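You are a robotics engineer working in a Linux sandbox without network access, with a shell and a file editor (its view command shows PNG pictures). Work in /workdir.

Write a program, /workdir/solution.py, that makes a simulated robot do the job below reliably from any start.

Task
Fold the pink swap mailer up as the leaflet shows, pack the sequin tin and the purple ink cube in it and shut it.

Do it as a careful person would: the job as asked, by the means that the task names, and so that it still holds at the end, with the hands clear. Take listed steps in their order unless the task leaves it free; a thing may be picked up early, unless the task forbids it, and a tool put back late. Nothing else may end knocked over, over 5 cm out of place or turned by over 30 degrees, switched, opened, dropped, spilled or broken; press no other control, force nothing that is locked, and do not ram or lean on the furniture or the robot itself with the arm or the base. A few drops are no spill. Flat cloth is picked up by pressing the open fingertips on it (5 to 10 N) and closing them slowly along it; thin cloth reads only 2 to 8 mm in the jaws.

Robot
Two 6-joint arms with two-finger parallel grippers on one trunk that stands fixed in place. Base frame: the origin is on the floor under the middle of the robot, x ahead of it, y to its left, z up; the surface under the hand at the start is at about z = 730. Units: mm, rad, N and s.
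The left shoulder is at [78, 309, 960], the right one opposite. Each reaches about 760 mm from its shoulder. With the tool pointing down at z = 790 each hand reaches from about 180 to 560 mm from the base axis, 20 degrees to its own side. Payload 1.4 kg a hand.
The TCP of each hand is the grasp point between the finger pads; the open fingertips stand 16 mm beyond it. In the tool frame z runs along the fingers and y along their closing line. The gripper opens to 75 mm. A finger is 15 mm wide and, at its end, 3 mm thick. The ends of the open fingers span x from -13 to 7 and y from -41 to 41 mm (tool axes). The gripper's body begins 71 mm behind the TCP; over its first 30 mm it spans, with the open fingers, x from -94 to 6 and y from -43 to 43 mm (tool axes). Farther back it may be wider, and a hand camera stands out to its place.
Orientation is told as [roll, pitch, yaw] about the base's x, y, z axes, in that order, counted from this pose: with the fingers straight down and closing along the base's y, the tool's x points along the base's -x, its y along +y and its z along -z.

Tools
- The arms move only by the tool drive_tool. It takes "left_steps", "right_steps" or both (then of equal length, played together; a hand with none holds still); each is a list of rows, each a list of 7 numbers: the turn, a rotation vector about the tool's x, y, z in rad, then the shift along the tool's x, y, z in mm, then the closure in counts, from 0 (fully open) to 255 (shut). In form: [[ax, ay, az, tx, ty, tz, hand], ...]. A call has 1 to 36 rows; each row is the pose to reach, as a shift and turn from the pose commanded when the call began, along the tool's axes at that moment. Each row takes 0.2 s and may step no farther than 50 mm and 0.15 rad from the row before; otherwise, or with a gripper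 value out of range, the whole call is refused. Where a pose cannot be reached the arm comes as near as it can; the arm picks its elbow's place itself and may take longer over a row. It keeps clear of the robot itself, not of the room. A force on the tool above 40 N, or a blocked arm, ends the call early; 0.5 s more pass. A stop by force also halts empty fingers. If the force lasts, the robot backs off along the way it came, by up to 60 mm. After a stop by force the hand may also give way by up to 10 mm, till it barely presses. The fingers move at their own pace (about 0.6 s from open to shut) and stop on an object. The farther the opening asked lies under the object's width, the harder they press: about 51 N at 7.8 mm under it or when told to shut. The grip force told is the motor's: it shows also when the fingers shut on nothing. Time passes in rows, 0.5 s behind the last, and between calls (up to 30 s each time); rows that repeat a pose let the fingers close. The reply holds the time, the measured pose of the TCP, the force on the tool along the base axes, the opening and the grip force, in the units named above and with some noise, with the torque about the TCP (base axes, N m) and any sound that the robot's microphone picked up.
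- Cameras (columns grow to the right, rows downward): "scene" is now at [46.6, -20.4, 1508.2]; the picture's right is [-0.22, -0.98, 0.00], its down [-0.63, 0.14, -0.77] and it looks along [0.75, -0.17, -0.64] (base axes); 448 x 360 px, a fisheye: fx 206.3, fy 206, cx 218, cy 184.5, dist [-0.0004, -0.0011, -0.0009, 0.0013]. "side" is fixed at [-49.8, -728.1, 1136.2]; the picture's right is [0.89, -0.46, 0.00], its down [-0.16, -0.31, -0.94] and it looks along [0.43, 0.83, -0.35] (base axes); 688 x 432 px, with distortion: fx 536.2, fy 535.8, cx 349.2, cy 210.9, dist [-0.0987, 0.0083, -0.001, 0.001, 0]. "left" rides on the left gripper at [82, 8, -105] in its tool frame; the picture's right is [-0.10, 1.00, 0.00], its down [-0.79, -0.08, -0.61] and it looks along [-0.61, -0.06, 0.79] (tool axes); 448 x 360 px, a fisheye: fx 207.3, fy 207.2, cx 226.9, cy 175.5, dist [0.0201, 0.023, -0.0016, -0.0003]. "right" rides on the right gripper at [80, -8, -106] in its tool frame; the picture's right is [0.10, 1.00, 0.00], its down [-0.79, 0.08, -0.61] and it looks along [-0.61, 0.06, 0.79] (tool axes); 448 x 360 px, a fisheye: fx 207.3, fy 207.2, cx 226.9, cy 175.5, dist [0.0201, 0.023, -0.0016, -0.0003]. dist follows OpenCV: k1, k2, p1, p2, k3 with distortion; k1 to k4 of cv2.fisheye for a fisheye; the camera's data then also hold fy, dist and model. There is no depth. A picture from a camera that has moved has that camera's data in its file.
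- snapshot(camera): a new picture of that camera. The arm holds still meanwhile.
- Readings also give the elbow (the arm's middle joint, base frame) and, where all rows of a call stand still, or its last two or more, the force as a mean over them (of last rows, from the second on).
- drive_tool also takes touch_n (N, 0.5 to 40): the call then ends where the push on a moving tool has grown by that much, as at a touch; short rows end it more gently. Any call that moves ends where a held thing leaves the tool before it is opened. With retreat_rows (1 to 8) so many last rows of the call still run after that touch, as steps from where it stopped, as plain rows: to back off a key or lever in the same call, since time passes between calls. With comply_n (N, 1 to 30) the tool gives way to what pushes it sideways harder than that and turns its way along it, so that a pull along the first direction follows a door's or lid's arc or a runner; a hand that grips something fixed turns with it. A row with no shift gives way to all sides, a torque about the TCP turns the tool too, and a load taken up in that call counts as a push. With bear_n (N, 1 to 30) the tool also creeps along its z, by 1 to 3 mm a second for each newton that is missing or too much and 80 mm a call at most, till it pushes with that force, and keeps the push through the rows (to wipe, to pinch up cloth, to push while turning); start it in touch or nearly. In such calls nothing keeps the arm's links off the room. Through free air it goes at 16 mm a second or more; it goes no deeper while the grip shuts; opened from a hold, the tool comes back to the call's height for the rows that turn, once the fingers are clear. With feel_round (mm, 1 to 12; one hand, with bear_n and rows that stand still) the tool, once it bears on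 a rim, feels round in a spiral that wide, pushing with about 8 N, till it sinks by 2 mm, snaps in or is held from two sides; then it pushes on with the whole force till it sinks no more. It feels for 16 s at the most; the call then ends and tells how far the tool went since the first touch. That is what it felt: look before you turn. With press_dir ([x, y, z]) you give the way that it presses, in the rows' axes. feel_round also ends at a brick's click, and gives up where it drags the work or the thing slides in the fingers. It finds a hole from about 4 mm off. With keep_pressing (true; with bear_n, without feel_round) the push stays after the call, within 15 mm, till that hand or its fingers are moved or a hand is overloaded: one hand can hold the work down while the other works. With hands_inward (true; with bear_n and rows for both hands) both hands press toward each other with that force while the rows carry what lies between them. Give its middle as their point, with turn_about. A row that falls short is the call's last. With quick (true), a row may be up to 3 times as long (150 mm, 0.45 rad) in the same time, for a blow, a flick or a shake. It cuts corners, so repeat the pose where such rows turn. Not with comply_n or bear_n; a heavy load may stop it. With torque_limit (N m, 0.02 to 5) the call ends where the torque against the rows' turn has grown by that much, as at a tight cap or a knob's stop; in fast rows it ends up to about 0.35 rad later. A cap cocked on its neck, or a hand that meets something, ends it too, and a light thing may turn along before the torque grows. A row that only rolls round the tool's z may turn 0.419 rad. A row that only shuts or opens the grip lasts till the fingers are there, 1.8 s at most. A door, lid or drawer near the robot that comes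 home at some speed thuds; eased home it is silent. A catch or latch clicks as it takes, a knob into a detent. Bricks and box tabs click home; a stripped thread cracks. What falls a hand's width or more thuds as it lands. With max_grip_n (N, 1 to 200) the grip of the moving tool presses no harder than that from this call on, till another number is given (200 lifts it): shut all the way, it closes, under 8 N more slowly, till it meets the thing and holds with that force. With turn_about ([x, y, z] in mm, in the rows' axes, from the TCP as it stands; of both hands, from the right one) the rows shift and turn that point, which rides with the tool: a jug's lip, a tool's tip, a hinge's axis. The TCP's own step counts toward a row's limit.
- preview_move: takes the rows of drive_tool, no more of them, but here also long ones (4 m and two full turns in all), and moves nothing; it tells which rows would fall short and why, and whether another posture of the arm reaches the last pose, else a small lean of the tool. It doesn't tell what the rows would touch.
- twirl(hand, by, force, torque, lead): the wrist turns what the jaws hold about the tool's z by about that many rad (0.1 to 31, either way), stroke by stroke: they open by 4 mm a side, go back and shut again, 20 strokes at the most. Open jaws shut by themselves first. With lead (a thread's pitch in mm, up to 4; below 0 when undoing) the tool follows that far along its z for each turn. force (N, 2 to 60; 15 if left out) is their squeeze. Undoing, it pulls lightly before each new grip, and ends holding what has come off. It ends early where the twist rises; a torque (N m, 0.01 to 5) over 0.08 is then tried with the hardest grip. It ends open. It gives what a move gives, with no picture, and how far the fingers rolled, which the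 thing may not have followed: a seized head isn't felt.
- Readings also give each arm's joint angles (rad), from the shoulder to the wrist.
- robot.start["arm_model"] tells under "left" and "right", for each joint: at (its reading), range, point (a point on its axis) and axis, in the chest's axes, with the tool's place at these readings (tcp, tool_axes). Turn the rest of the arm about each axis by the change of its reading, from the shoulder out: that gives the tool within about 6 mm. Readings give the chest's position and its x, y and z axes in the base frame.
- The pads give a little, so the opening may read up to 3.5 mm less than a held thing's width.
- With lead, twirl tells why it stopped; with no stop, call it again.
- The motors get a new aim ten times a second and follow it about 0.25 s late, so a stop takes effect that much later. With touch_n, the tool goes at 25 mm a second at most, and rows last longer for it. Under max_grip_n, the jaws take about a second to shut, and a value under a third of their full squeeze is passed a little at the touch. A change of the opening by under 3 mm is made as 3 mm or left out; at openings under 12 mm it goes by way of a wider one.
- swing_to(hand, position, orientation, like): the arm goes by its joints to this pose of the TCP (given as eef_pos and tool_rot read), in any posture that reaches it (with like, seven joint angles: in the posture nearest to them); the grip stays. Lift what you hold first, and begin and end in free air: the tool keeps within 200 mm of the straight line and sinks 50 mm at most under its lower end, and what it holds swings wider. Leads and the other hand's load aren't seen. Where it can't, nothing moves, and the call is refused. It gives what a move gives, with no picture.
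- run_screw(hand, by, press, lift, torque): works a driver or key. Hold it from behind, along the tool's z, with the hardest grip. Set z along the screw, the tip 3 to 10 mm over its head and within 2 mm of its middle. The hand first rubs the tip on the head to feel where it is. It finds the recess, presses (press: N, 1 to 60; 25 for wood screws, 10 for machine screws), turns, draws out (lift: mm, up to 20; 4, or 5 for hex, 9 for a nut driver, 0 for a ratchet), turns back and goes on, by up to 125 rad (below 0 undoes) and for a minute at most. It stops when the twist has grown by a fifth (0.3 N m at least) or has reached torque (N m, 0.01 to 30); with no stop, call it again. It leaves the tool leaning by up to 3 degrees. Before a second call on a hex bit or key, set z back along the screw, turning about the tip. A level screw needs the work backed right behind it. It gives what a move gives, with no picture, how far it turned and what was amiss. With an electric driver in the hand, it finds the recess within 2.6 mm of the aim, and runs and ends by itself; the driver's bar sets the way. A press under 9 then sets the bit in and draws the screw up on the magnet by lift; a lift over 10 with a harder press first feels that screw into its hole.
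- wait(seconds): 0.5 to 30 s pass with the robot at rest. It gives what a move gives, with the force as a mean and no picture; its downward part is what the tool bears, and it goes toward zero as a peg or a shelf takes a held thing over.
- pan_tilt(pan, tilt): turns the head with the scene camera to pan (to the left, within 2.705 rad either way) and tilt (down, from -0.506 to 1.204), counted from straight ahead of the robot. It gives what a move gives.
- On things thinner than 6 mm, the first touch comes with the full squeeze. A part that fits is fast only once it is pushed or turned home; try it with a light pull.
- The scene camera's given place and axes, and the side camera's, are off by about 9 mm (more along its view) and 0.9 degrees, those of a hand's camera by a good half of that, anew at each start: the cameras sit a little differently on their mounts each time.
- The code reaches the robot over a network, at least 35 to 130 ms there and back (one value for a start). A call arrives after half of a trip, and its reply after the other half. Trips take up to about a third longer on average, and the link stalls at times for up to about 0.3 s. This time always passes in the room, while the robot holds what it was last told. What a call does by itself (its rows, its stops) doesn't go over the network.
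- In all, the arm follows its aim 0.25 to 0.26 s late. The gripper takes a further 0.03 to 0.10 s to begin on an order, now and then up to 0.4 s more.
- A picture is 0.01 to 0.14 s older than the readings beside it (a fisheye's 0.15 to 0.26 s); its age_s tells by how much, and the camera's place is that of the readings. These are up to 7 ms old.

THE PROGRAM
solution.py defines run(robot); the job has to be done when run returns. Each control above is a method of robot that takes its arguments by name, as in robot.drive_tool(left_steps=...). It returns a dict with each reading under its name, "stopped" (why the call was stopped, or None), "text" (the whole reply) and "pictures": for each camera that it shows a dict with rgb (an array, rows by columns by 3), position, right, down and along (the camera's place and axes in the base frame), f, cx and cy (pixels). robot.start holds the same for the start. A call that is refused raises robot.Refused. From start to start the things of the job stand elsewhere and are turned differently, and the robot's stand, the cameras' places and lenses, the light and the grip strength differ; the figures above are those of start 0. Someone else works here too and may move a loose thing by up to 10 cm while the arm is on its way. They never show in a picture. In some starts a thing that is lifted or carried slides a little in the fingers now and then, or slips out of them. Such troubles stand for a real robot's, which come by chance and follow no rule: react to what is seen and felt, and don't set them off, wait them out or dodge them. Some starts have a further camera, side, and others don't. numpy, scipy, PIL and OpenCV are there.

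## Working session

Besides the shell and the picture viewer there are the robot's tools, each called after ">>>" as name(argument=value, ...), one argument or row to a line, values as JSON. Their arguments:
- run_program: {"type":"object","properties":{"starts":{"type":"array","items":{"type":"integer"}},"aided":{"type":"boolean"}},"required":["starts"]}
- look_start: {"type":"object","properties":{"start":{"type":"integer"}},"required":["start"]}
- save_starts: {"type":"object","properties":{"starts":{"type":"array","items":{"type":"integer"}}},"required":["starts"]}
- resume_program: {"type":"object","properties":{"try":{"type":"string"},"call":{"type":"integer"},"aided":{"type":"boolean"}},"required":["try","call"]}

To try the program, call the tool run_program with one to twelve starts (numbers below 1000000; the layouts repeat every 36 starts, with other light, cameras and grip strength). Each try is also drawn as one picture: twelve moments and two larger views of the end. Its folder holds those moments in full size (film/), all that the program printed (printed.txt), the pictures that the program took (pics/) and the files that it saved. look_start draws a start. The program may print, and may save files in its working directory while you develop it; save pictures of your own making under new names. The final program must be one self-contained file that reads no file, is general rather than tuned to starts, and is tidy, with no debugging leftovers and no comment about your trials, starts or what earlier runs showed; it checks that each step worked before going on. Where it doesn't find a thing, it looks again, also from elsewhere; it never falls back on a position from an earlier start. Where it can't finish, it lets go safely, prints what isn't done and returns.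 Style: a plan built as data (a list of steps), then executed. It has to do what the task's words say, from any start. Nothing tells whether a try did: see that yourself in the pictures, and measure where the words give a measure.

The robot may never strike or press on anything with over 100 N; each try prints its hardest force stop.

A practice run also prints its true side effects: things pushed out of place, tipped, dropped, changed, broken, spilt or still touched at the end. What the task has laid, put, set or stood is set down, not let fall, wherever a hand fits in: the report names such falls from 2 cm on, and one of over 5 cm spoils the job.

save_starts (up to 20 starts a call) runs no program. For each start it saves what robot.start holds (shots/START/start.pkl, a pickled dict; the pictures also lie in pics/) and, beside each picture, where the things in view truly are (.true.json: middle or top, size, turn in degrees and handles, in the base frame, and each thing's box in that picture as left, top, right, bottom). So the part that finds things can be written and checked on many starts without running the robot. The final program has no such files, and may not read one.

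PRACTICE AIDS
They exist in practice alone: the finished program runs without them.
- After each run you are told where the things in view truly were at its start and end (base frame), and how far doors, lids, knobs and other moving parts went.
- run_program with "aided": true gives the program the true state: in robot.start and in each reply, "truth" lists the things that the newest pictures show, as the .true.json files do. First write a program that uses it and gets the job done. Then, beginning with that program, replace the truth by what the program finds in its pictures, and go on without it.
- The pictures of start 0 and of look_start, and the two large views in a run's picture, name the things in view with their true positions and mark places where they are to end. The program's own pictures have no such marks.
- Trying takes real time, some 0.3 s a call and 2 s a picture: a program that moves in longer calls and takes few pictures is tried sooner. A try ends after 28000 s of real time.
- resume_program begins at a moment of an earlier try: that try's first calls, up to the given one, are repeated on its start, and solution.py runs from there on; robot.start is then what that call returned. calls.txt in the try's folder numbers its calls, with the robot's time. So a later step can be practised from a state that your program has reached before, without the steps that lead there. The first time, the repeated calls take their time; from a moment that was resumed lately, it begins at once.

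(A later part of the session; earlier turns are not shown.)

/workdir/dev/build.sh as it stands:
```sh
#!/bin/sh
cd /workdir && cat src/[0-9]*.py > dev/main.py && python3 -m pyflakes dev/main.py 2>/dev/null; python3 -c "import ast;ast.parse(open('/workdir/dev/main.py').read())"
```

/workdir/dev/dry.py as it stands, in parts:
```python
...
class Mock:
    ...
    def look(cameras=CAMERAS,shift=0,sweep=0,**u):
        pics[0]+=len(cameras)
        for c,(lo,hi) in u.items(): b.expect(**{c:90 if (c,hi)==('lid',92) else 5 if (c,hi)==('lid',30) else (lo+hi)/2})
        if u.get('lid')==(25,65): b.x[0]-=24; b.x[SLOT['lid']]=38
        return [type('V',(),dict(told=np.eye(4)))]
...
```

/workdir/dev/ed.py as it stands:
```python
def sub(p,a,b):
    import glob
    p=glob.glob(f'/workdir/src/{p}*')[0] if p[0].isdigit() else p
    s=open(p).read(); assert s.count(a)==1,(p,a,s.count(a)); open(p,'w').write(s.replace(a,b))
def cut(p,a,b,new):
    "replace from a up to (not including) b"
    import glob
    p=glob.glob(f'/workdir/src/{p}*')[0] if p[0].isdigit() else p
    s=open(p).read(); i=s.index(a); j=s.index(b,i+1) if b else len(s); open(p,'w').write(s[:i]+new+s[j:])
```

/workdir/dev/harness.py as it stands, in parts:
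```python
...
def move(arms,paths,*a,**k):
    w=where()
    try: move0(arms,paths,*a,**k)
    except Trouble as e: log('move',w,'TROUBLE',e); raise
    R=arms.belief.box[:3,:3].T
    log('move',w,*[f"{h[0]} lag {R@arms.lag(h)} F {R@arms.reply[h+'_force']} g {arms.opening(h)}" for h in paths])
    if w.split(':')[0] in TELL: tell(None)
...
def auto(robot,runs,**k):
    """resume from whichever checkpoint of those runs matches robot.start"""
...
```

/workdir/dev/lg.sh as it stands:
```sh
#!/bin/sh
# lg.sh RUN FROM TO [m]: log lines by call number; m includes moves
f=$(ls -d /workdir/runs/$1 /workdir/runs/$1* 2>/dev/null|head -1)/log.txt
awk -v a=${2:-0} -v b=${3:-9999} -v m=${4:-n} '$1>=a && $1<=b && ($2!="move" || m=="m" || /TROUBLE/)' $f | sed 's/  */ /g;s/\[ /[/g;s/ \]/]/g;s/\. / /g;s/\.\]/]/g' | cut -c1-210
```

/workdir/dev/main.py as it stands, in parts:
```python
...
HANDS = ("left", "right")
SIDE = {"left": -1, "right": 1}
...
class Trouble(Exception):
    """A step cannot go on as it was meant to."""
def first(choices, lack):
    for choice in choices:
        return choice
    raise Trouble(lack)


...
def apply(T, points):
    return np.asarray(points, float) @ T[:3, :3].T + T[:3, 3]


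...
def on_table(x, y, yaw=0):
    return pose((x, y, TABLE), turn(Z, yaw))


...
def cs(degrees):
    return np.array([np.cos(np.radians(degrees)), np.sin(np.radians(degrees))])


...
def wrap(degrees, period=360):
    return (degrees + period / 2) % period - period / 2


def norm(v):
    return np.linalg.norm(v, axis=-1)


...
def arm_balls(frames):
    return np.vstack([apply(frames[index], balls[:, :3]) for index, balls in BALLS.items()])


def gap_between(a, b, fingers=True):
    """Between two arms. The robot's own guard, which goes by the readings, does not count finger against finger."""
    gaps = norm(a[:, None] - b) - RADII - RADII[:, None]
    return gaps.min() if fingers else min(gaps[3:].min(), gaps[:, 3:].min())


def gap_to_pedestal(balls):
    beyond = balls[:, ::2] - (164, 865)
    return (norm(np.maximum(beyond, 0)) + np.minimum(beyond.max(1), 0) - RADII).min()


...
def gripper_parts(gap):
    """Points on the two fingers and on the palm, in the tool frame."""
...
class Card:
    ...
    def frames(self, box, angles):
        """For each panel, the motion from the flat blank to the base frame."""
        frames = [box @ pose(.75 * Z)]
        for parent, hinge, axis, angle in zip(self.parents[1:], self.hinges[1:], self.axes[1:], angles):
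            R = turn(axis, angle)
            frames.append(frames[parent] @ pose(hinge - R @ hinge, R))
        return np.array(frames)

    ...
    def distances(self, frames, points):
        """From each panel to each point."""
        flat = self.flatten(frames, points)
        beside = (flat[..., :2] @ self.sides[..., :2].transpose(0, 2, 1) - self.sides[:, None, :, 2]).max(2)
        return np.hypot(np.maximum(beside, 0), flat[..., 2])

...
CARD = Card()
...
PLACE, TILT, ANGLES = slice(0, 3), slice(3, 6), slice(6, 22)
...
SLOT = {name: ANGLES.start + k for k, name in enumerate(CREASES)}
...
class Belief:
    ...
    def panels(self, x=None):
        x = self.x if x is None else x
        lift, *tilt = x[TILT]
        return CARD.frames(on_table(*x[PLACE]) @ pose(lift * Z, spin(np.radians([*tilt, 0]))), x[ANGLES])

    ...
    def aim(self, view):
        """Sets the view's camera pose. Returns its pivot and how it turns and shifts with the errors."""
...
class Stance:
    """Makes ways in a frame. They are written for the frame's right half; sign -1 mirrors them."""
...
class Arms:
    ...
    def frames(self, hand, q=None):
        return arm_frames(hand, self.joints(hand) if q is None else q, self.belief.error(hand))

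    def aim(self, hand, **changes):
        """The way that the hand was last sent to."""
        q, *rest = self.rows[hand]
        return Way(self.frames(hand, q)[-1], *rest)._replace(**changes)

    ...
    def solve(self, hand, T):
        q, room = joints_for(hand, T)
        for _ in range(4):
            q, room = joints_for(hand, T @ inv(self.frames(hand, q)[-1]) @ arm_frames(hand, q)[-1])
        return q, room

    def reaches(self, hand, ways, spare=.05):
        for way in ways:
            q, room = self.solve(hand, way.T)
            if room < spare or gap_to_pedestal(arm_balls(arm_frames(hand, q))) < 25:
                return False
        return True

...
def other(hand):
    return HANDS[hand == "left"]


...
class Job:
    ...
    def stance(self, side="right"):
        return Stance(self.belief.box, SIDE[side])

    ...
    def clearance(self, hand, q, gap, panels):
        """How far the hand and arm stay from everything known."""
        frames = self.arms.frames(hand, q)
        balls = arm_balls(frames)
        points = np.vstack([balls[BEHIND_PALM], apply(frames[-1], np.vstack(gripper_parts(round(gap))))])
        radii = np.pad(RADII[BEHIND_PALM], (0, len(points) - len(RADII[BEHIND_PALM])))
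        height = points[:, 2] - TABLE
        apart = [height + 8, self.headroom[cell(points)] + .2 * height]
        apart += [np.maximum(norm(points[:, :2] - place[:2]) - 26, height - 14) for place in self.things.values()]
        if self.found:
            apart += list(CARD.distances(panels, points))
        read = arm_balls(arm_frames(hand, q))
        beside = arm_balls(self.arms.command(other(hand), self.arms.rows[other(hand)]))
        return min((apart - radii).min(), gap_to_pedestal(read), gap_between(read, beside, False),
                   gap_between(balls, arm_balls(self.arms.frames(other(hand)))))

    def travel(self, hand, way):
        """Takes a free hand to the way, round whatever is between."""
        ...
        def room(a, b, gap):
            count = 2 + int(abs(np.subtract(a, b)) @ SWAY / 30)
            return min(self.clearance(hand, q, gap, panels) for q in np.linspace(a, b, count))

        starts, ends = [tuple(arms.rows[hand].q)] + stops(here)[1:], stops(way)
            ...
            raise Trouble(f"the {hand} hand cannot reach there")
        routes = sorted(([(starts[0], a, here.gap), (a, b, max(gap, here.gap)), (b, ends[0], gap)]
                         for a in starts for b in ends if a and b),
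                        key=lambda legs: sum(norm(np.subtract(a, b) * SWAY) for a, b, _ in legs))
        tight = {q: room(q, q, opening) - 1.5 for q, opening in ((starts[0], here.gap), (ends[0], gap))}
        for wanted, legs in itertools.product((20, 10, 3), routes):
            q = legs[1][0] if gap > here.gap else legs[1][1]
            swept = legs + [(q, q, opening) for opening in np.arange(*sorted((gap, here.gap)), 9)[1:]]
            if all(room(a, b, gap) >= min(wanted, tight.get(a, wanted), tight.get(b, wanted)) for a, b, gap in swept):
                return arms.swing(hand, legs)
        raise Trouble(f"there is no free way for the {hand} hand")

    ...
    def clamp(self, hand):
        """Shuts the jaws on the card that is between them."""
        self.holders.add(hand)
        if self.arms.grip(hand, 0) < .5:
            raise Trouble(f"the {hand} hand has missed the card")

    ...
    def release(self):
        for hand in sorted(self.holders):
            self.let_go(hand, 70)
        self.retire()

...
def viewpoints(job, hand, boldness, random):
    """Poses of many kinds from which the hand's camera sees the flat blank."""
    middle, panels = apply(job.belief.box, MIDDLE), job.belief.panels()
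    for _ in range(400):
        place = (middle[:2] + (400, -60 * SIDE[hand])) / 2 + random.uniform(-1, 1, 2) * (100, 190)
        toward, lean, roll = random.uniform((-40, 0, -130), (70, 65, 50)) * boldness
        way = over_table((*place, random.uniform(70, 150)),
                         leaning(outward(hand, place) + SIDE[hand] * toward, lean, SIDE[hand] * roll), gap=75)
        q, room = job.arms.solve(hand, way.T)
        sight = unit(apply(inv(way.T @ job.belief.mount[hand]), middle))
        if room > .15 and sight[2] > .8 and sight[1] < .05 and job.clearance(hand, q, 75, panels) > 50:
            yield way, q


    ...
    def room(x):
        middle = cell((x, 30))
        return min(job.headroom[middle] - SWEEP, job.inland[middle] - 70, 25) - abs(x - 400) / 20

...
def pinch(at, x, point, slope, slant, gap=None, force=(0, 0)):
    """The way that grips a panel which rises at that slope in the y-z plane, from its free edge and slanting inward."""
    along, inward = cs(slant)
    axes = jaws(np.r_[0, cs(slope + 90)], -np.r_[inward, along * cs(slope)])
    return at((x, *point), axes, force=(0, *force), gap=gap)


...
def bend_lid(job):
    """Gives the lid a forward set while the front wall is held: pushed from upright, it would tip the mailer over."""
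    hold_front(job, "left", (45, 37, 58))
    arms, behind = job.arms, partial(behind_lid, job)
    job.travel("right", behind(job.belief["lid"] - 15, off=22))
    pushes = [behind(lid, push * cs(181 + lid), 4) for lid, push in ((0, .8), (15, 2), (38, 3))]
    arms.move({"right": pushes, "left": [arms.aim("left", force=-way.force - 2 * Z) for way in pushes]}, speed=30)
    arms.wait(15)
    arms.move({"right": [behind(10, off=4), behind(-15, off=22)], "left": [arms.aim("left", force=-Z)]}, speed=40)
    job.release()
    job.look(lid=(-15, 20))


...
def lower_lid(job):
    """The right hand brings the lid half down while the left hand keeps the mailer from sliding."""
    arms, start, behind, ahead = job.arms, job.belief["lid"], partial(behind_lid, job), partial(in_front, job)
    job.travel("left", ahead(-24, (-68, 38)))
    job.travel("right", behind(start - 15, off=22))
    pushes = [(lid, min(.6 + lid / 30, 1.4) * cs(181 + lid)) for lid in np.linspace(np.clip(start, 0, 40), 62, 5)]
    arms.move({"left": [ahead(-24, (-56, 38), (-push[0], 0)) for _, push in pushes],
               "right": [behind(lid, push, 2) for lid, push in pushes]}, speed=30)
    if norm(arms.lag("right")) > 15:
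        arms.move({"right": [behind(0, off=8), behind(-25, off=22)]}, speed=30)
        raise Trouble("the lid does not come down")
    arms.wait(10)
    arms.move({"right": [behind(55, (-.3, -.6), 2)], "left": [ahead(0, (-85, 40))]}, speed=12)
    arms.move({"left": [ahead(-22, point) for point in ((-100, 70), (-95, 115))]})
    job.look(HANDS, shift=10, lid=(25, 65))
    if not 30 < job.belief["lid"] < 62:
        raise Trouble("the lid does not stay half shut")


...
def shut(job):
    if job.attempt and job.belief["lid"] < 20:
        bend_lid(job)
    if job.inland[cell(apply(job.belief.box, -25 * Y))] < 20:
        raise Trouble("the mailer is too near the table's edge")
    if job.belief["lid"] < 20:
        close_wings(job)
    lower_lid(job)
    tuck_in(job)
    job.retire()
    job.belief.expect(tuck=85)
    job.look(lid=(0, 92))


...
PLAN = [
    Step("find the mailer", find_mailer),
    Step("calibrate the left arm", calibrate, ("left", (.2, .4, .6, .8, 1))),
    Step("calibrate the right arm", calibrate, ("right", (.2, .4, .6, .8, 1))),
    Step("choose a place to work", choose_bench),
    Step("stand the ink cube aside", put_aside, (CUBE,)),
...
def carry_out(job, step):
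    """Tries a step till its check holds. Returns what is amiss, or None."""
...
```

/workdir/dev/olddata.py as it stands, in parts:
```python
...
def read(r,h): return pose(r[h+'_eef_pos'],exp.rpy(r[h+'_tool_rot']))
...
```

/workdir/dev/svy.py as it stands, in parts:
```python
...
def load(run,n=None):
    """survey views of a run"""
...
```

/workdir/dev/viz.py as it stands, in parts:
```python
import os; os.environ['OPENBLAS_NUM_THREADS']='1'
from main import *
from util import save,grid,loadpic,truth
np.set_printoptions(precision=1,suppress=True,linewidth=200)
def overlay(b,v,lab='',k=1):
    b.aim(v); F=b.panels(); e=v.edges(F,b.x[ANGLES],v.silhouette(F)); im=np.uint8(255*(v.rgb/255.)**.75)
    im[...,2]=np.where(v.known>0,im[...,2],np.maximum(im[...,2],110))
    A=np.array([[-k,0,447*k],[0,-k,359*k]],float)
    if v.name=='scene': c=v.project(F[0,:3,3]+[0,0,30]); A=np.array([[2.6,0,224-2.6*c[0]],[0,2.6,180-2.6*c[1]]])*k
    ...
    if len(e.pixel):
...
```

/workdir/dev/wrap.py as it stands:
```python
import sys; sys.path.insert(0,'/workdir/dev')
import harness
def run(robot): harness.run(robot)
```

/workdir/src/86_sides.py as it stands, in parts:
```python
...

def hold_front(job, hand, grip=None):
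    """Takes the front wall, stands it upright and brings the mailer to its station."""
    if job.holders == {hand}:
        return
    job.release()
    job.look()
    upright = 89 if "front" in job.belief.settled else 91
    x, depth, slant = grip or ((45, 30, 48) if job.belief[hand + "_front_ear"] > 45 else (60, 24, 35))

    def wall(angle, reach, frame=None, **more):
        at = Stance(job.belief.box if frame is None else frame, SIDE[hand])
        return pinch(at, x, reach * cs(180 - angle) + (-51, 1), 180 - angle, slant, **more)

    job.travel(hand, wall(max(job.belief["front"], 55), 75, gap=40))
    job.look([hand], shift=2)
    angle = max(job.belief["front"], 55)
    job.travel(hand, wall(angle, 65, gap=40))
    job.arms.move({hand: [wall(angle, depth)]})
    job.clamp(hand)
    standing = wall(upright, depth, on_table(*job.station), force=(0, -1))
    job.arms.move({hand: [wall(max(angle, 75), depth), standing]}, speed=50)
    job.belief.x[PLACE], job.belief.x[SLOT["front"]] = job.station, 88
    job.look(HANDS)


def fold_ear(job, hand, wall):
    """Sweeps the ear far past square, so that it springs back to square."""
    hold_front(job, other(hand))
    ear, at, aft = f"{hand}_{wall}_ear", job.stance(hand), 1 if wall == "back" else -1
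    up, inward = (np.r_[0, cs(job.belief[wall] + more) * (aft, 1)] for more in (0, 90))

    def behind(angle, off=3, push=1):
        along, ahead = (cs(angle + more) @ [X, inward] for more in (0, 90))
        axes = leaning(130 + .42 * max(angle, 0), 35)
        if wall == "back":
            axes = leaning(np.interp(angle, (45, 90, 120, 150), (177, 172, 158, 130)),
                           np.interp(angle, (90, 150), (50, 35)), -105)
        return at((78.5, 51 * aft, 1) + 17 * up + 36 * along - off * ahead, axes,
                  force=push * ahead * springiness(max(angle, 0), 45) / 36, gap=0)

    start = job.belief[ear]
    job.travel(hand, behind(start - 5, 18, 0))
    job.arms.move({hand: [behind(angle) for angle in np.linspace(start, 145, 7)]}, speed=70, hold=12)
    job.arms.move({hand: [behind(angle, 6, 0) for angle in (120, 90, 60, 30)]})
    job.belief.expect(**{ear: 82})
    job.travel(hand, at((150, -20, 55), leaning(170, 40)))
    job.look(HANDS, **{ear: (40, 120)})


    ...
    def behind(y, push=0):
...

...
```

```bash
cd /workdir; python3 - <<'EOF'
import sys; sys.path.insert(0,'dev')
from ed import *
sub('70','''        """How far the hand and arm stay from everything known."""''','''        """How far the hand and arm stay from each thing known."""''')
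sub('70','''        if self.found:
            apart += list(CARD.distances(panels, points))
''','''        if self.found:
            apart += [CARD.distances(panels, points).min(0)]
''')
sub('70','''        return min((apart - radii).min(), gap_to_pedestal(read), gap_between(read, beside, False),
                   gap_between(balls, arm_balls(self.arms.frames(other(hand)))))
''','''        return np.r_[(apart - radii).min(1), gap_to_pedestal(read), gap_between(read, beside, False),
                     gap_between(balls, arm_balls(self.arms.frames(other(hand))))]
''')
sub('70','''            return min(self.clearance(hand, q, gap, panels) for q in np.linspace(a, b, count))
''','''            return np.min([self.clearance(hand, q, gap, panels) for q in np.linspace(a, b, count)], 0)

        def free(a, b, gap, wanted):
            allowed = np.minimum(tight.get(a, wanted), tight.get(b, wanted))
            return (room(a, b, gap) >= np.minimum(wanted, allowed)).all()
''')
sub('70','''            if all(room(a, b, gap) >= min(wanted, tight.get(a, wanted), tight.get(b, wanted)) for a, b, gap in swept):
''','''            if all(free(*leg, wanted) for leg in swept):
''')
sub('80','job.clearance(hand, q, 75, panels) > 50','job.clearance(hand, q, 75, panels).min() > 50')
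EOF
grep -n "clearance" src/*.py dev/dry.py dev/harness.py | cut -c1-170; cat dev/dry.py; nproc
```

```text
src/70_job.py:93:    def clearance(self, hand, q, gap, panels):
src/70_job.py:127:            return np.min([self.clearance(hand, q, gap, panels) for q in np.linspace(a, b, count)], 0)
src/80_setup.py:19:        if room > .15 and sight[2] > .8 and sight[1] < .05 and job.clearance(hand, q, 75, panels).min() > 50:
dev/harness.py:57:    j=JOB[0]; P=j.belief.panels(); c=[j.clearance(hand,q,g,P) for a,b,g in legs for q in np.linspace(a,b,2+int(abs(np.subtract(a,b))@SWAY/12))]
"""kinematic dry run of the whole plan: perfect looks, no physics"""
import sys,traceback; sys.path.insert(0,'/workdir/dev')
from viz import *
import main,pickle
class Mock:
    class Refused(Exception): pass
    def __init__(s,st):
        s.start=dict(st); s.r={k:v for k,v in st.items() if k!='pictures'}; s.r['stopped']=None; s.n=0; s.rows=0
        s.T={h:pose(st[h+'_eef_pos'],Rotation.from_euler('xyz',st[h+'_tool_rot']).as_matrix()@leaning(0,0)) for h in HANDS}
    def drive_tool(s,**k):
        s.n+=1
        for h in HANDS:
            if h+'_steps' in k:
                r=np.vstack([np.zeros(7),k[h+'_steps']]); d=np.diff(r,axis=0); n=len(d)
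                assert norm(d[:,3:6]).max()<50 and max(norm(rotvec(spin(a[:3]).T@spin(b[:3]))) for a,b in zip(r,r[1:]))<.15,'step too long'
                s.T[h]=s.T[h]@pose(r[-1,3:6],spin(r[-1,:3])); s.r[h+'_eef_pos']=s.T[h][:3,3]; s.r[h+'_tool_rot']=Rotation.from_matrix(s.T[h][:3,:3]@leaning(0,0).T).as_euler('xyz')
                s.r[h+'_finger_gap']=max(75-r[-1,6]/3.4,33 if k.get('max_grip_n')==15 else 1)
        s.rows+=n
        return dict(s.r,heard='click')
    def wait(s,**k): return dict(s.r)
    pan_tilt=wait
REST=dict(front=18,back=34,lid=4)
STAT={}
def dry(st,skip=(),verbose=False,seed=0,preset=None):
    T=truth(st); robot=Mock(pickle.load(open(f'/workdir/shots/{st}/start.pkl','rb'))); job=Job(robot); b=job.belief; m=T['pink swap mailer']; pics=[0]
    rng=np.random.default_rng(st+100*seed)
    for h in HANDS:
        b.mount[h]=inv(job.arms.reading(h))@View(h,robot.start['pictures'][h]).told; b.x[ERRORS[h]]=rng.normal(size=56)*error_spread()*.75*(seed>0)
    b.x[PLACE]=*m['centre'][:2],m['yaw']; job.found=True
    for t,n in ((TIN,'sequin tin'),(CUBE,'purple ink cube')): job.things[t]=np.array([*T[n]['centre'][:2],T[n]['yaw']])
    def look(cameras=CAMERAS,shift=0,sweep=0,**u):
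        pics[0]+=len(cameras)
        for c,(lo,hi) in u.items(): b.expect(**{c:90 if (c,hi)==('lid',92) else 5 if (c,hi)==('lid',30) else (lo+hi)/2})
        if u.get('lid')==(25,65): b.x[0]-=24; b.x[SLOT['lid']]=38
        return [type('V',(),dict(told=np.eye(4)))]
    job.look=look; job.view=lambda c:pics.__setitem__(0,pics[0]+1)
    edge={27:360,32:340,24:320}.get(st,230); far={20:595,28:595,30:600}.get(st,edge+450)
    def survey(c):
        job.inland=distance_to(~((GROUND[...,0]>edge)&(GROUND[...,1]>{8:-340,20:-340}.get(st,-500))&(GROUND[...,1]<400))); job.headroom=distance_to((GROUND[...,0]>far)&(abs(GROUND[...,1])<170))
    job.survey=survey; main.camera_mount=lambda v,m,g:b.mount['left']; Thing.sightings=lambda t,v,c:iter([(.9,job.things[t])])
    worst={}; drive0=job.arms.drive
    def drive(rows,*a,**k):
        for h,line in rows.items():
            for i,r in enumerate(line):
                F=job.arms.command(h,r); q,room=joints_for(h,F[-1]); j=np.minimum(q-LIMITS[:,0],LIMITS[:,1]-q).argmin(); B=arm_balls(F)
                worst[h[0]]=min(worst.get(h[0],(9,0)),(round(float(room),2),int(j)))
                worst['ped']=min(worst.get('ped',999),int(gap_to_pedestal(B)))
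                if 1: worst['arms']=min(worst.get('arms',999),int(gap_between(B,arm_balls(job.arms.command(other(h),rows[other(h)][i] if other(h) in rows else job.arms.rows[other(h)])))))
        drive0(rows,*a,**k)
    job.arms.drive=drive
    if preset: survey(0); preset(job)
    for k,step in enumerate(PLAN):
        worst.clear()
        if k in skip: continue
        try: step.action(job,*step.arguments)
        except (Trouble,AssertionError) as e:
            print(st,'FAIL',k,step.name,e,worst,[f'{f.name}:{f.lineno}' for f in traceback.extract_tb(e.__traceback__)[1:3]]); return
        STAT.setdefault(step.name,[]).append(dict(worst))
        if verbose: print(k,step.name,worst,robot.n,pics)
if __name__=='__main__':
    a=sys.argv[1:]
    for s in eval(a[0]): dry(s,verbose='v' in a,seed=int(a[1]),skip=(1,2,7,8)*('q' in a))
    if 's' in a:
        for n,L in STAT.items(): print(n[:32],{k:sorted(w[k] for w in L if k in w)[:1+2*(len(k)>1)] for k in ('l','r','ped','arms') if any(k in w for w in L)})
2
```

```bash
cd /workdir; python3 - <<'EOF'
import sys; sys.path.insert(0,'dev')
from ed import *
s=open('src/86_sides.py').read()
i,j=s.index('def hold_front'),s.index('def fold_ear')
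s=s[:i]+'''def bring_to_station(job, hand, shallow):
    """Takes the front wall, stands it upright and brings the mailer to its station. False if it is out of reach."""
    x, depth, slant = (45, 37, 58) if shallow else (45, 30, 48) if job.belief[hand + "_front_ear"] > 45 else (60, 24, 35)

    def wall(angle, reach, frame=None, **more):
        at = Stance(job.belief.box if frame is None else frame, SIDE[hand])
        return pinch(at, x, reach * cs(180 - angle) + (-51, 1), 180 - angle, slant, **more)

    job.release()
    job.look()
    above = wall(max(job.belief["front"], 55), 75, gap=40)
    if not job.arms.reaches(hand, [above], .02):
        return False
    job.travel(hand, above)
    job.look([hand], shift=2)
    angle = max(job.belief["front"], 55)
    job.travel(hand, wall(angle, 65, gap=40))
    job.arms.move({hand: [wall(angle, depth)]})
    job.clamp(hand)
    standing = wall(89 if "front" in job.belief.settled else 91, depth, on_table(*job.station), force=(0, -1))
    job.arms.move({hand: [wall(max(angle, 75), depth), standing]}, speed=50)
    job.belief.x[PLACE], job.belief.x[SLOT["front"]] = job.station, 88
    job.look(HANDS)
    return True


def hold_front(job, hand, shallow=False):
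    """Has that hand hold the mailer at its station. Where it cannot reach, the other hand brings the mailer first."""
    if job.holders == {hand} or bring_to_station(job, hand, shallow):
        return
    if not all(bring_to_station(job, each, shallow) for each in (other(hand), hand)):
        raise Trouble("the front wall is out of reach")


'''+s[j:]
open('src/86_sides.py','w').write(s)
sub('86','''    x, depth, slant = (45, 37, 58) if shallow else (45, 30, 48) if job.belief[hand + "_front_ear"] > 45 else (60, 24, 35)
''','''    ear_in = job.belief[hand + "_front_ear"] > 45
    x, depth, slant = (45, 37, 58) if shallow else (45, 30, 48) if ear_in else (60, 24, 35)
''')
sub('88','hold_front(job, "left", (45, 37, 58))','hold_front(job, "left", shallow=True)')
sub('88','''    if not 30 < job.belief["lid"] < 62:
''','''    if job.belief["lid"] > 46:
        arms.move({"right": [behind(36)]}, speed=30)
        job.look(HANDS, lid=(25, 65))
    if not 30 < job.belief["lid"] < 62 or norm(behind(55).T[:3, 3] - arms.aim("right").T[:3, 3]) > 45:
''')
sub('88','''    if job.attempt and job.belief["lid"] < 20:
        bend_lid(job)
''','''    if job.attempt and job.belief["lid"] < 20:
        bend_lid(job)
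    elif job.belief["lid"] < 36 and (abs(wrap(job.belief.x[PLACE] - job.station)) > (25, 40, 12)).any():
        hold_front(job, "left", shallow=True)
        job.release()
        job.look()
''')
EOF
sed -i 's/c=\[j.clearance(hand,q,g,P) for a,b,g/C=[j.clearance(hand,q,g,P) for a,b,g/; s/    if min(c)<5: log(.TIGHT.,where(3),hand\[0\],.*/    for i,c in enumerate(np.array(C).T):\n        if min(c)<5: log("TIGHT",where(3),hand[0],(["table","back"]+["thing"]*len(j.things)+["card"]*j.found+["ped","arms","arms2"])[i],"start %.0f min %.0f end %.0f"%(c[0],min(c),c[-1]))/' dev/harness.py
sed -i "s/main.camera_mount=lambda v,m,g:/main.camera_mount=lambda v,p,m,g:/; s/dict(told=np.eye(4))/dict(told=np.eye(4),rgb=0)/" dev/dry.py
sh dev/build.sh; grep -n "hold_front(" src/*.py; (python3 dev/dry.py "range(0,18)" 1 q > /tmp/d1.txt &  python3 dev/dry.py "range(18,36)" 1 q > /tmp/d2.txt; wait); cat /tmp/d1.txt /tmp/d2.txt; cat runs/089*/log.txt | grep TIGHT | awk '{print $3,$4}' | sort | uniq -c
```

```text
src/86_sides.py:31:def hold_front(job, hand, shallow=False):
src/86_sides.py:41:    hold_front(job, other(hand))
src/86_sides.py:79:    hold_front(job, holder)
src/88_lid.py:41:    hold_front(job, "left")
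src/88_lid.py:63:        hold_front(job, "left")
src/88_lid.py:103:    hold_front(job, "left", shallow=True)
src/88_lid.py:181:        hold_front(job, "left", shallow=True)
      1 bend_lid:1616 r
      9 fold_ear:1446 l
      7 fold_ear:1446 r
      1 lower_lid:1647 r
      1 retire:1031 r
      1 turn_mailer:1389 r
```

```bash
cd /workdir; cat > solution.py <<'EOF'
import sys; sys.path.insert(0,'/workdir/dev')
import harness
from harness import *
def ex(job):
    job.look(shift=15,sweep=45); print(carry_out(job,PLAN[26]))
def run(robot): harness.run(robot,resume=('089_start532',493),first=99,extra=ex)
EOF
```

```text
(no output)
```

>>> resume_program(
  try="089_start532",
  call=528,
  aided=true,
)

```text
start 532: the program ran to its end; ended at 984 s after 37 calls; force stops 0; side effects: none; picture: runs/091_start532/film.png
truly, at the start (base frame, mm): pink swap mailer middle [439.0, 38.0, 731.0], turned 100.0 degrees; sequin tin middle [486.0, -278.0, 739.0], turned -21.0 degrees; pink swap mailer inside top [435.0, 38.0, 732.0], turned 100.0 degrees; purple ink cube middle [502.0, 332.0, 739.0], turned 163.0 degrees; pink swap mailer left lid wing middle [306.0, -76.0, 731.0], turned to 0.0 degrees (shut 90.0, open 0.0); pink swap mailer right back ear middle [349.0, 124.0, 731.0], turned to 0.0 degrees (shut 90.0, open 0.0); pink swap mailer left back ear middle [384.0, -73.0, 731.0], turned to 0.0 degrees (shut 90.0, open 0.0); pink swap mailer right wall top middle [416.0, 168.0, 731.0], turned to -0.0 degrees (shut 90.0, open 0.0); pink swap mailer right inner wall middle [412.0, 193.0, 731.0], turned to -0.0 degrees (shut 90.0, open 0.0); pink swap mailer right outer wall middle [421.0, 142.0, 731.0], turned to -0.0 degrees (shut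 90.0, open 0.0); pink swap mailer right lid wing middle [275.0, 101.0, 731.0], turned to 0.0 degrees (shut 90.0, open 0.0); pink swap mailer lid middle [292.0, 13.0, 731.0], turned to -0.0 degrees (shut 90.0, open 0.0); pink swap mailer back wall middle [365.0, 25.0, 731.0], turned to -0.0 degrees (shut 90.0, open 0.0); pink swap mailer left outer wall middle [457.0, -65.0, 731.0], turned to -0.0 degrees (shut 90.0, open 0.0); pink swap mailer left wall top middle [461.0, -91.0, 731.0], turned to -0.0 degrees (shut 90.0, open 0.0); pink swap mailer right front ear middle [494.0, 150.0, 731.0], turned to -0.0 degrees (shut 90.0, open 0.0)
truly, at the end (base frame, mm): pink swap mailer middle [356.0, 80.0, 731.0], turned -128.0 degrees; sequin tin middle [328.0, 63.0, 741.0], turned -63.0 degrees; pink swap mailer inside top [359.0, 78.0, 732.0], turned -128.0 degrees; purple ink cube middle [363.0, 108.0, 741.0], turned 145.0 degrees; purple pennant middle [352.0, 560.0, 738.0], turned -90.0 degrees; teal pennant middle [282.0, 585.0, 738.0], turned -90.0 degrees; letter r sticker middle [422.0, 585.0, 738.0], turned -90.0 degrees; yellow pennant middle [352.0, 635.0, 738.0], turned -90.0 degrees; beige release board middle [387.0, 632.0, 732.0], turned -90.0 degrees; letter t sticker middle [492.0, 560.0, 738.0], turned -90.0 degrees; pink swap mailer left lid wing middle [414.0, 124.0, 823.0], turned to 97.2 degrees (shut 90.0, open 0.0); pink swap mailer left wall top middle [405.0, 142.0, 779.0], turned to 89.5 degrees (shut 90.0, open 0.0); pink swap mailer tuck flap middle [355.0, 81.0, 873.0], turned to 75.1 degrees (shut 90.0, open 0.0); pink swap mailer left outer wall middle [406.0, 144.0, 755.0], turned to 89.4 degrees (shut 90.0, open 0.0); pink swap mailer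 left inner wall middle [403.0, 140.0, 756.0], turned to 89.6 degrees (shut 90.0, open 0.0); pink swap mailer front wall middle [316.0, 112.0, 755.0], turned to 90.6 degrees (shut 90.0, open 0.0)
truly, parts that move: pink swap mailer left lid wing turns from 90 (shut) to 0 (open) degrees: 0 at the start, 0 to 106.9 on the way, 97.2 at the end; pink swap mailer right back ear turns from 90 (shut) to 0 (open) degrees: 0 at the start, 0 to 0 on the way, 0 at the end; pink swap mailer left back ear turns from 90 (shut) to 0 (open) degrees: 0 at the start, 0 to 0 on the way, 0 at the end; pink swap mailer right wall top turns from 90 (shut) to 0 (open) degrees: -0 at the start, -0 to 88.3 on the way, 88.3 at the end; pink swap mailer right inner wall turns from 90 (shut) to 0 (open) degrees: -0 at the start, -0 to 90.8 on the way, 90.8 at the end; pink swap mailer right outer wall turns from 90 (shut) to 0 (open) degrees: -0 at the start, -0 to 89.4 on the way, 89.4 at the end; pink swap mailer right lid wing turns from 90 (shut) to 0 (open) degrees: 0 at the start, 0 to 104.7 on the way, 98.5 at the end; pink swap mailer lid turns from 90 (shut) to 0 (open) degrees: -0 at the start, -0 to 50.1 on the way, 17.8 at the end
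502 shut the lid: the front wall is out of reach
516 shut the lid: the front wall is out of reach
530 shut the lid: the front wall is out of reach
the front wall is out of reach
```

```bash
cd /workdir; sh dev/lg.sh 091 0 999; cat > solution.py <<'EOF'
import sys; sys.path.insert(0,'/workdir/dev')
import harness
harness.TELL+=['lower_lid','tuck_in']
def run(robot): harness.auto(robot,'089_start40',first=26)
EOF
```

```text
496 look ex:5 lrs [0.08, 0.94, 0.95] [353 80 -129] d [-3.3 -0 -0.6] L=16 T=78/75 LW=97/97 RW=101 
499 look bring_to_station:1422 lrs [0.95] [353 80 -129] d [-3 -0.2 -0.5] L=17 T=78/75 LW=97/97 RW=101 
502 look bring_to_station:1422 lrs [0.94] [353 80 -129] d [-3 -0.3 -0.6] L=17 T=78/75 LW=98/97 RW=101 
502 PRINT shut the lid: the front wall is out of reach
510 look carry_out:1792 lrs [0.95] [352 79 -129] d [-4 -1.3 -1.1] L=18 T=78/75 LW=100/97 RW=99 
513 look bring_to_station:1422 lrs [0.95] [352 79 -129] d [-4 -1.3 -1.1] L=18 T=78/75 LW=100/97 RW=99 
516 look bring_to_station:1422 lrs [0.95] [352 79 -129] d [-4 -1.3 -1] L=18 T=78/75 LW=100/97 RW=99 
516 PRINT shut the lid: the front wall is out of reach
524 look carry_out:1792 lrs [0.94] [352 79 -129] d [-3.8 -0.6 -0.9] L=17 T=78/75 LW=99/97 RW=99 
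527 look bring_to_station:1422 lrs [0.94] [352 79 -129] d [-3.8 -0.6 -0.9] L=17 T=78/75 LW=99/97 RW=99 
530 look bring_to_station:1422 lrs [0.95] [352 79 -129] d [-3.7 -0.5 -0.9] L=17 T=78/75 LW=100/97 RW=99 
530 PRINT shut the lid: the front wall is out of reach
530 END sim 982 real 26 cpu 8 pics 27
```

>>> resume_program(
  try="089_start40",
  call=500,
  aided=true,
)

```text
start 40: the program ran to its end; ended at 1053 s after 46 calls; force stops 0; side effects: none; picture: runs/092_start40/film.png
truly, at the start (base frame, mm): pink swap mailer middle [432.0, -82.0, 731.0], turned -164.0 degrees; sequin tin middle [594.0, -280.0, 739.0], turned 173.0 degrees; pink swap mailer inside top [433.0, -86.0, 732.0], turned -164.0 degrees; purple ink cube middle [531.0, 227.0, 739.0], turned 149.0 degrees; pink swap mailer right front ear middle [315.0, -39.0, 731.0], turned to -0.0 degrees (shut 90.0, open 0.0); pink swap mailer front wall middle [411.0, -10.0, 731.0], turned to 0.0 degrees (shut 90.0, open 0.0); pink swap mailer right outer wall middle [331.0, -111.0, 731.0], turned to -0.0 degrees (shut 90.0, open 0.0); pink swap mailer right wall top middle [306.0, -118.0, 731.0], turned to -0.0 degrees (shut 90.0, open 0.0); pink swap mailer left front ear middle [508.0, 16.0, 731.0], turned to -0.0 degrees (shut 90.0, open 0.0); pink swap mailer right inner wall middle [281.0, -125.0, 731.0], turned to -0.0 degrees (shut 90.0, open 0.0); pink swap mailer left outer wall middle [533.0, -53.0, 731.0], turned to -0.0 degrees (shut 90.0, open 0.0); pink swap mailer right back ear middle [356.0, -180.0, 731.0], turned to 0.0 degrees (shut 90.0, open 0.0); pink swap mailer back wall middle [453.0, -154.0, 731.0], turned to -0.0 degrees (shut 90.0, open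 0.0); pink swap mailer left wall top middle [558.0, -46.0, 731.0], turned to -0.0 degrees (shut 90.0, open 0.0); pink swap mailer left inner wall middle [583.0, -39.0, 731.0], turned to -0.0 degrees (shut 90.0, open 0.0); pink swap mailer left back ear middle [549.0, -125.0, 731.0], turned to 0.0 degrees (shut 90.0, open 0.0)
truly, at the end (base frame, mm): pink swap mailer middle [446.0, 3.0, 731.0], turned -102.0 degrees; sequin tin middle [433.0, -22.0, 741.0], turned 163.0 degrees; pink swap mailer inside top [450.0, 2.0, 732.0], turned -102.0 degrees; purple ink cube middle [448.0, 27.0, 741.0], turned 168.0 degrees; teal pennant middle [382.0, 435.0, 738.0], turned -90.0 degrees; purple pennant middle [452.0, 410.0, 738.0], turned -90.0 degrees; pink pennant middle [382.0, 535.0, 738.0], turned -90.0 degrees; yellow pennant middle [452.0, 485.0, 738.0], turned -90.0 degrees; beige release board middle [487.0, 482.0, 732.0], turned -90.0 degrees; letter r sticker middle [522.0, 435.0, 738.0], turned -90.0 degrees; letter c sticker middle [522.0, 535.0, 738.0], turned -90.0 degrees; letter t sticker middle [592.0, 410.0, 738.0], turned -90.0 degrees; letter u sticker middle [592.0, 485.0, 738.0], turned -90.0 degrees; pink swap mailer left front ear middle [434.0, 86.0, 754.0], turned to 89.4 degrees (shut 90.0, open 0.0); pink swap mailer right wall top middle [430.0, -74.0, 779.0], turned to 87.9 degrees (shut 90.0, open 0.0); pink swap mailer left wall top middle [463.0, 80.0, 779.0], turned to 88.8 degrees (shut 90.0, open 0.0)
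truly, parts that move: pink swap mailer right front ear turns from 90 (shut) to 0 (open) degrees: -0 at the start, -0.2 to 153.9 on the way, 89.4 at the end; pink swap mailer front wall turns from 90 (shut) to 0 (open) degrees: 0 at the start, 0 to 90.9 on the way, 89.1 at the end; pink swap mailer right outer wall turns from 90 (shut) to 0 (open) degrees: -0 at the start, -0 to 90.4 on the way, 89.4 at the end; pink swap mailer right wall top turns from 90 (shut) to 0 (open) degrees: -0 at the start, -0 to 103.1 on the way, 87.9 at the end; pink swap mailer left front ear turns from 90 (shut) to 0 (open) degrees: -0 at the start, -0 to 156.6 on the way, 89.4 at the end; pink swap mailer right inner wall turns from 90 (shut) to 0 (open) degrees: -0 at the start, -0 to 107.7 on the way, 91.2 at the end; pink swap mailer left outer wall turns from 90 (shut) to 0 (open) degrees: -0 at the start, -0 to 90.5 on the way, 89.4 at the end; pink swap mailer right back ear turns from 90 (shut) to 0 (open) degrees: 0 at the start, -55.8 to 146.9 on the way, 89.4 at the end
resume 089_start40 ck_500.pkl 1.06
```

```bash
cd /workdir; sh dev/lg.sh 092 0 999 m
```

```text
500 STEP 26 shut the lid
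503 move close_wings:1650 l lag [-0.6 0.5 -0.3] F [-0 0.8 -0.1] g 0.0 r lag [0.4 0.8 -1.1] F [1.3 0.6 1.2] g 0.0
504 move close_wings:1651 l lag [-0.9 -0.1 -0.7] F [1 -0.5 -0.4] g 0.0 r lag [1.1 -0.5 1.3] F [-1 0.3 0.2] g 0.0
507 look close_wings:1652 lr [0.91] [439 3 -99] d [-7.6 0.3 -0] L=1 T=73 LW=95/95 RW=96/95 
510 move lower_lid:1666 l lag [-0.4 -0.2 0.6] F [-0.3 -0.4 1.2] g 0.0 r lag [1.2 -3.5 -4.3] F [-0.7 3.1 2] g 75.0
511 TRUE ([447.0, 3.0, 731.0], -101.0, 0) L=57 B=92 T=73 RW=95 LW=95
513 move lower_lid:1672 r lag [1.6 -0.8 -2.4] F [1.1 0.6 0.5] g 75.0 l lag [-0.2 -1.4 1.8] F [-0.1 0.4 -0.3] g 0.0
514 TRUE ([445.0, 2.0, 731.0], -100.0, 0) L=54 B=92 T=70 RW=95 LW=95
515 move lower_lid:1673 l lag [1.1 2.2 4.4] F [1 0.5 -1.7] g 0.0
516 TRUE ([445.0, 2.0, 731.0], -100.0, 0) L=54 B=92 T=70 RW=95 LW=95
519 look lower_lid:1674 lr [0.79] [439 4 -100] d [-6.4 1.8 -0.3] L=54/54 T=70/70 LW=95/95 RW=95/95 
520 move lower_lid:1676 r lag [2.2 -0.6 -2.1] F [1.3 -2.8 0.7] g 75.0
521 TRUE ([445.0, 2.0, 731.0], -100.0, 0) L=37 RW=95 T=70 LW=95
524 look lower_lid:1677 lr [0.84] [439 3 -100] d [-5.6 0.5 -0.3] L=37/37 T=71/70 LW=95/95 RW=94/95 
525 move tuck_in:1690 l lag [-1.4 -0.2 -1] F [-0.1 -0.8 -0.2] g 0.0 r lag [1.3 -0.9 -2.6] F [0.9 -0.9 1.5] g 75.0
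526 TRUE ([445.0, 2.0, 731.0], -100.0, 0) L=35 T=70 RW=95 LW=95
527 move tuck_in:1691 l lag [-0.2 0 1.1] F [0.3 -2.8 2.1] g 0.0 r lag [1.2 1.4 1] F [-0.1 1.1 1.2] g 75.0
528 TRUE ([447.0, 2.0, 731.0], -100.0, 0) T=119 L=42 RW=95 LW=95
529 move tuck_in:1694 l lag [3.7 3.9 7.7] F [-1.9 -2.1 -0.3] g 0.0 r lag [0.9 3.6 -1.1] F [-0.6 3.4 3] g 75.0
530 TRUE ([446.0, 2.0, 731.0], -100.0, 0) T=121 L=74 RW=95 LW=95
533 move tuck_in:1697 l lag [-0.4 -0.5 1] F [0.1 0.3 -0.4] g 0.0 r lag [-0.7 2.3 3.7] F [-0.5 0.8 1.8] g 75.0
534 TRUE ([448.0, 3.0, 731.0], -102.0, 0) L=84 RW=95 T=95 LW=95
535 move tuck_in:1699 r lag [-2.2 3.5 1.1] F [-0.2 1.3 3] g 75.0
536 TRUE ([447.0, 3.0, 731.0], -102.0, 0) L=91 RW=95 T=88
538 move tuck_in:1701 r lag [1.5 2.2 -1.5] F [1.5 -2.8 0] g 75.0
539 TRUE ([446.0, 3.0, 731.0], -102.0, 0) L=91 RW=95 T=88 LW=95
540 move let_go:1013 r lag [1.1 0.4 1.6] F [-0.1 1.2 -1.6] g 75.0
546 look shut:1720 lrs [0.97] [438 3 -102] d [-8.2 0.2 -0.2] L=92 T=84 LW=95 RW=94 
546 END sim 1053 real 107 cpu 5 pics 19
```

```bash
cd /workdir; cat > /tmp/r.py <<'EOF'
import sys,pickle; sys.path.insert(0,'/workdir/dev')
import harness
from viz import *
job=pickle.load(open('runs/089_start532/ck_493.pkl','rb'))[0]; b=job.belief; b.x[SLOT['lid']]=20; b.x[SLOT['tuck']]=75; job.things={}
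for pl in [(353,80),(380,0),(353,-80),(445,0),(445,90),(445,-90),(520,0)]:
    o=[]
    for yaw in (-135,-120,-105,-90,-75,-60):
        b.x[PLACE]=*pl,yaw; s=''
        for h in HANDS:
            for x,sl in ((45,58),(55,45),(62,32)):
                w=[pinch(job.stance(h),x,r*cs(91)+(-51,1),91,sl,gap=40) for r in (75,37)]
                c=job.clearance(h,job.arms.solve(h,w[1].T)[0],40,b.panels())
                s+=h[0] if job.arms.reaches(h,w,.02) else '.'
        o.append(f'{yaw}:{s}')
    print(pl,*o)
b.x[PLACE]=445,0,-96
for lid in (0,20,35):
  b.x[SLOT['lid']]=lid
  for x,sl in ((45,58),(55,45),(62,32)):
    D=np.min([CARD.distances(b.panels(),apply(pinch(job.stance('left'),x,r*cs(91)+(-51,1),91,sl).T,np.vstack(gripper_parts(40)))).min(1) for r in (75,65,50,37)],0)
    print(lid,x,sl,{n:round(d) for n,d in zip(CARD.names,D) if d<14})
EOF
python3 /tmp/r.py
```

```text
(353, 80) -135:...... -120:.ll... -105:lllrrr -90:lllrrr -75:lllrrr -60:...rrr
(380, 0) -135:..l... -120:lllrrr -105:lllrrr -90:lllrrr -75:lllrrr -60:lllrrr
(353, -80) -135:lll... -120:lll... -105:lllrrr -90:lllrrr -75:lllrrr -60:....rr
(445, 0) -135:..lrrr -120:lllrrr -105:lllrrr -90:lllrrr -75:lllrrr -60:lllrrr
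(445, 90) -135:...rrr -120:..lrrr -105:lllrrr -90:lllrrr -75:lllrrr -60:lllrrr
(445, -90) -135:..lrrr -120:lllrrr -105:lllrrr -90:lllrrr -75:lllrrr -60:lll..r
(520, 0) -135:...rrr -120:..lrrr -105:lllrrr -90:lllrrr -75:lllrrr -60:lll.rr
0 45 58 {'left_front_ear': 8, 'left_outer': 5, 'left_top': 4, 'left_inner': 4}
0 55 45 {'left_front_ear': 7, 'left_outer': 6, 'left_top': 3, 'left_inner': 3}
0 62 32 {'left_front_ear': 6, 'left_outer': 5, 'left_top': 4, 'left_inner': 3}
20 45 58 {'tuck': 3, 'left_front_ear': 8, 'left_wing': 1, 'left_outer': 5, 'left_top': 4, 'left_inner': 4}
20 55 45 {'tuck': 1, 'left_front_ear': 7, 'left_wing': 2, 'left_outer': 6, 'left_top': 3, 'left_inner': 3}
20 62 32 {'tuck': 0, 'left_front_ear': 6, 'left_wing': 1, 'left_outer': 5, 'left_top': 4, 'left_inner': 3}
35 45 58 {'lid': 4, 'tuck': 0, 'left_front_ear': 8, 'left_wing': 0, 'left_outer': 5, 'left_top': 4, 'left_inner': 4}
35 55 45 {'lid': 2, 'tuck': 0, 'left_front_ear': 7, 'left_wing': 0, 'left_outer': 6, 'left_top': 3, 'left_inner': 3}
35 62 32 {'lid': 2, 'tuck': 0, 'left_front_ear': 6, 'left_wing': 1, 'left_outer': 5, 'left_top': 4, 'left_inner': 3}
```

```bash
cd /workdir; python3 - <<'EOF'
import sys; sys.path.insert(0,'dev')
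from ed import *
sub('88','''    elif job.belief["lid"] < 36 and (abs(wrap(job.belief.x[PLACE] - job.station)) > (25, 40, 12)).any():
        hold_front(job, "left", shallow=True)
        job.release()
        job.look()
''','')
EOF
sh dev/build.sh; cp dev/wrap.py solution.py; awk 'length>120' dev/main.py
```

```text
(no output)
```

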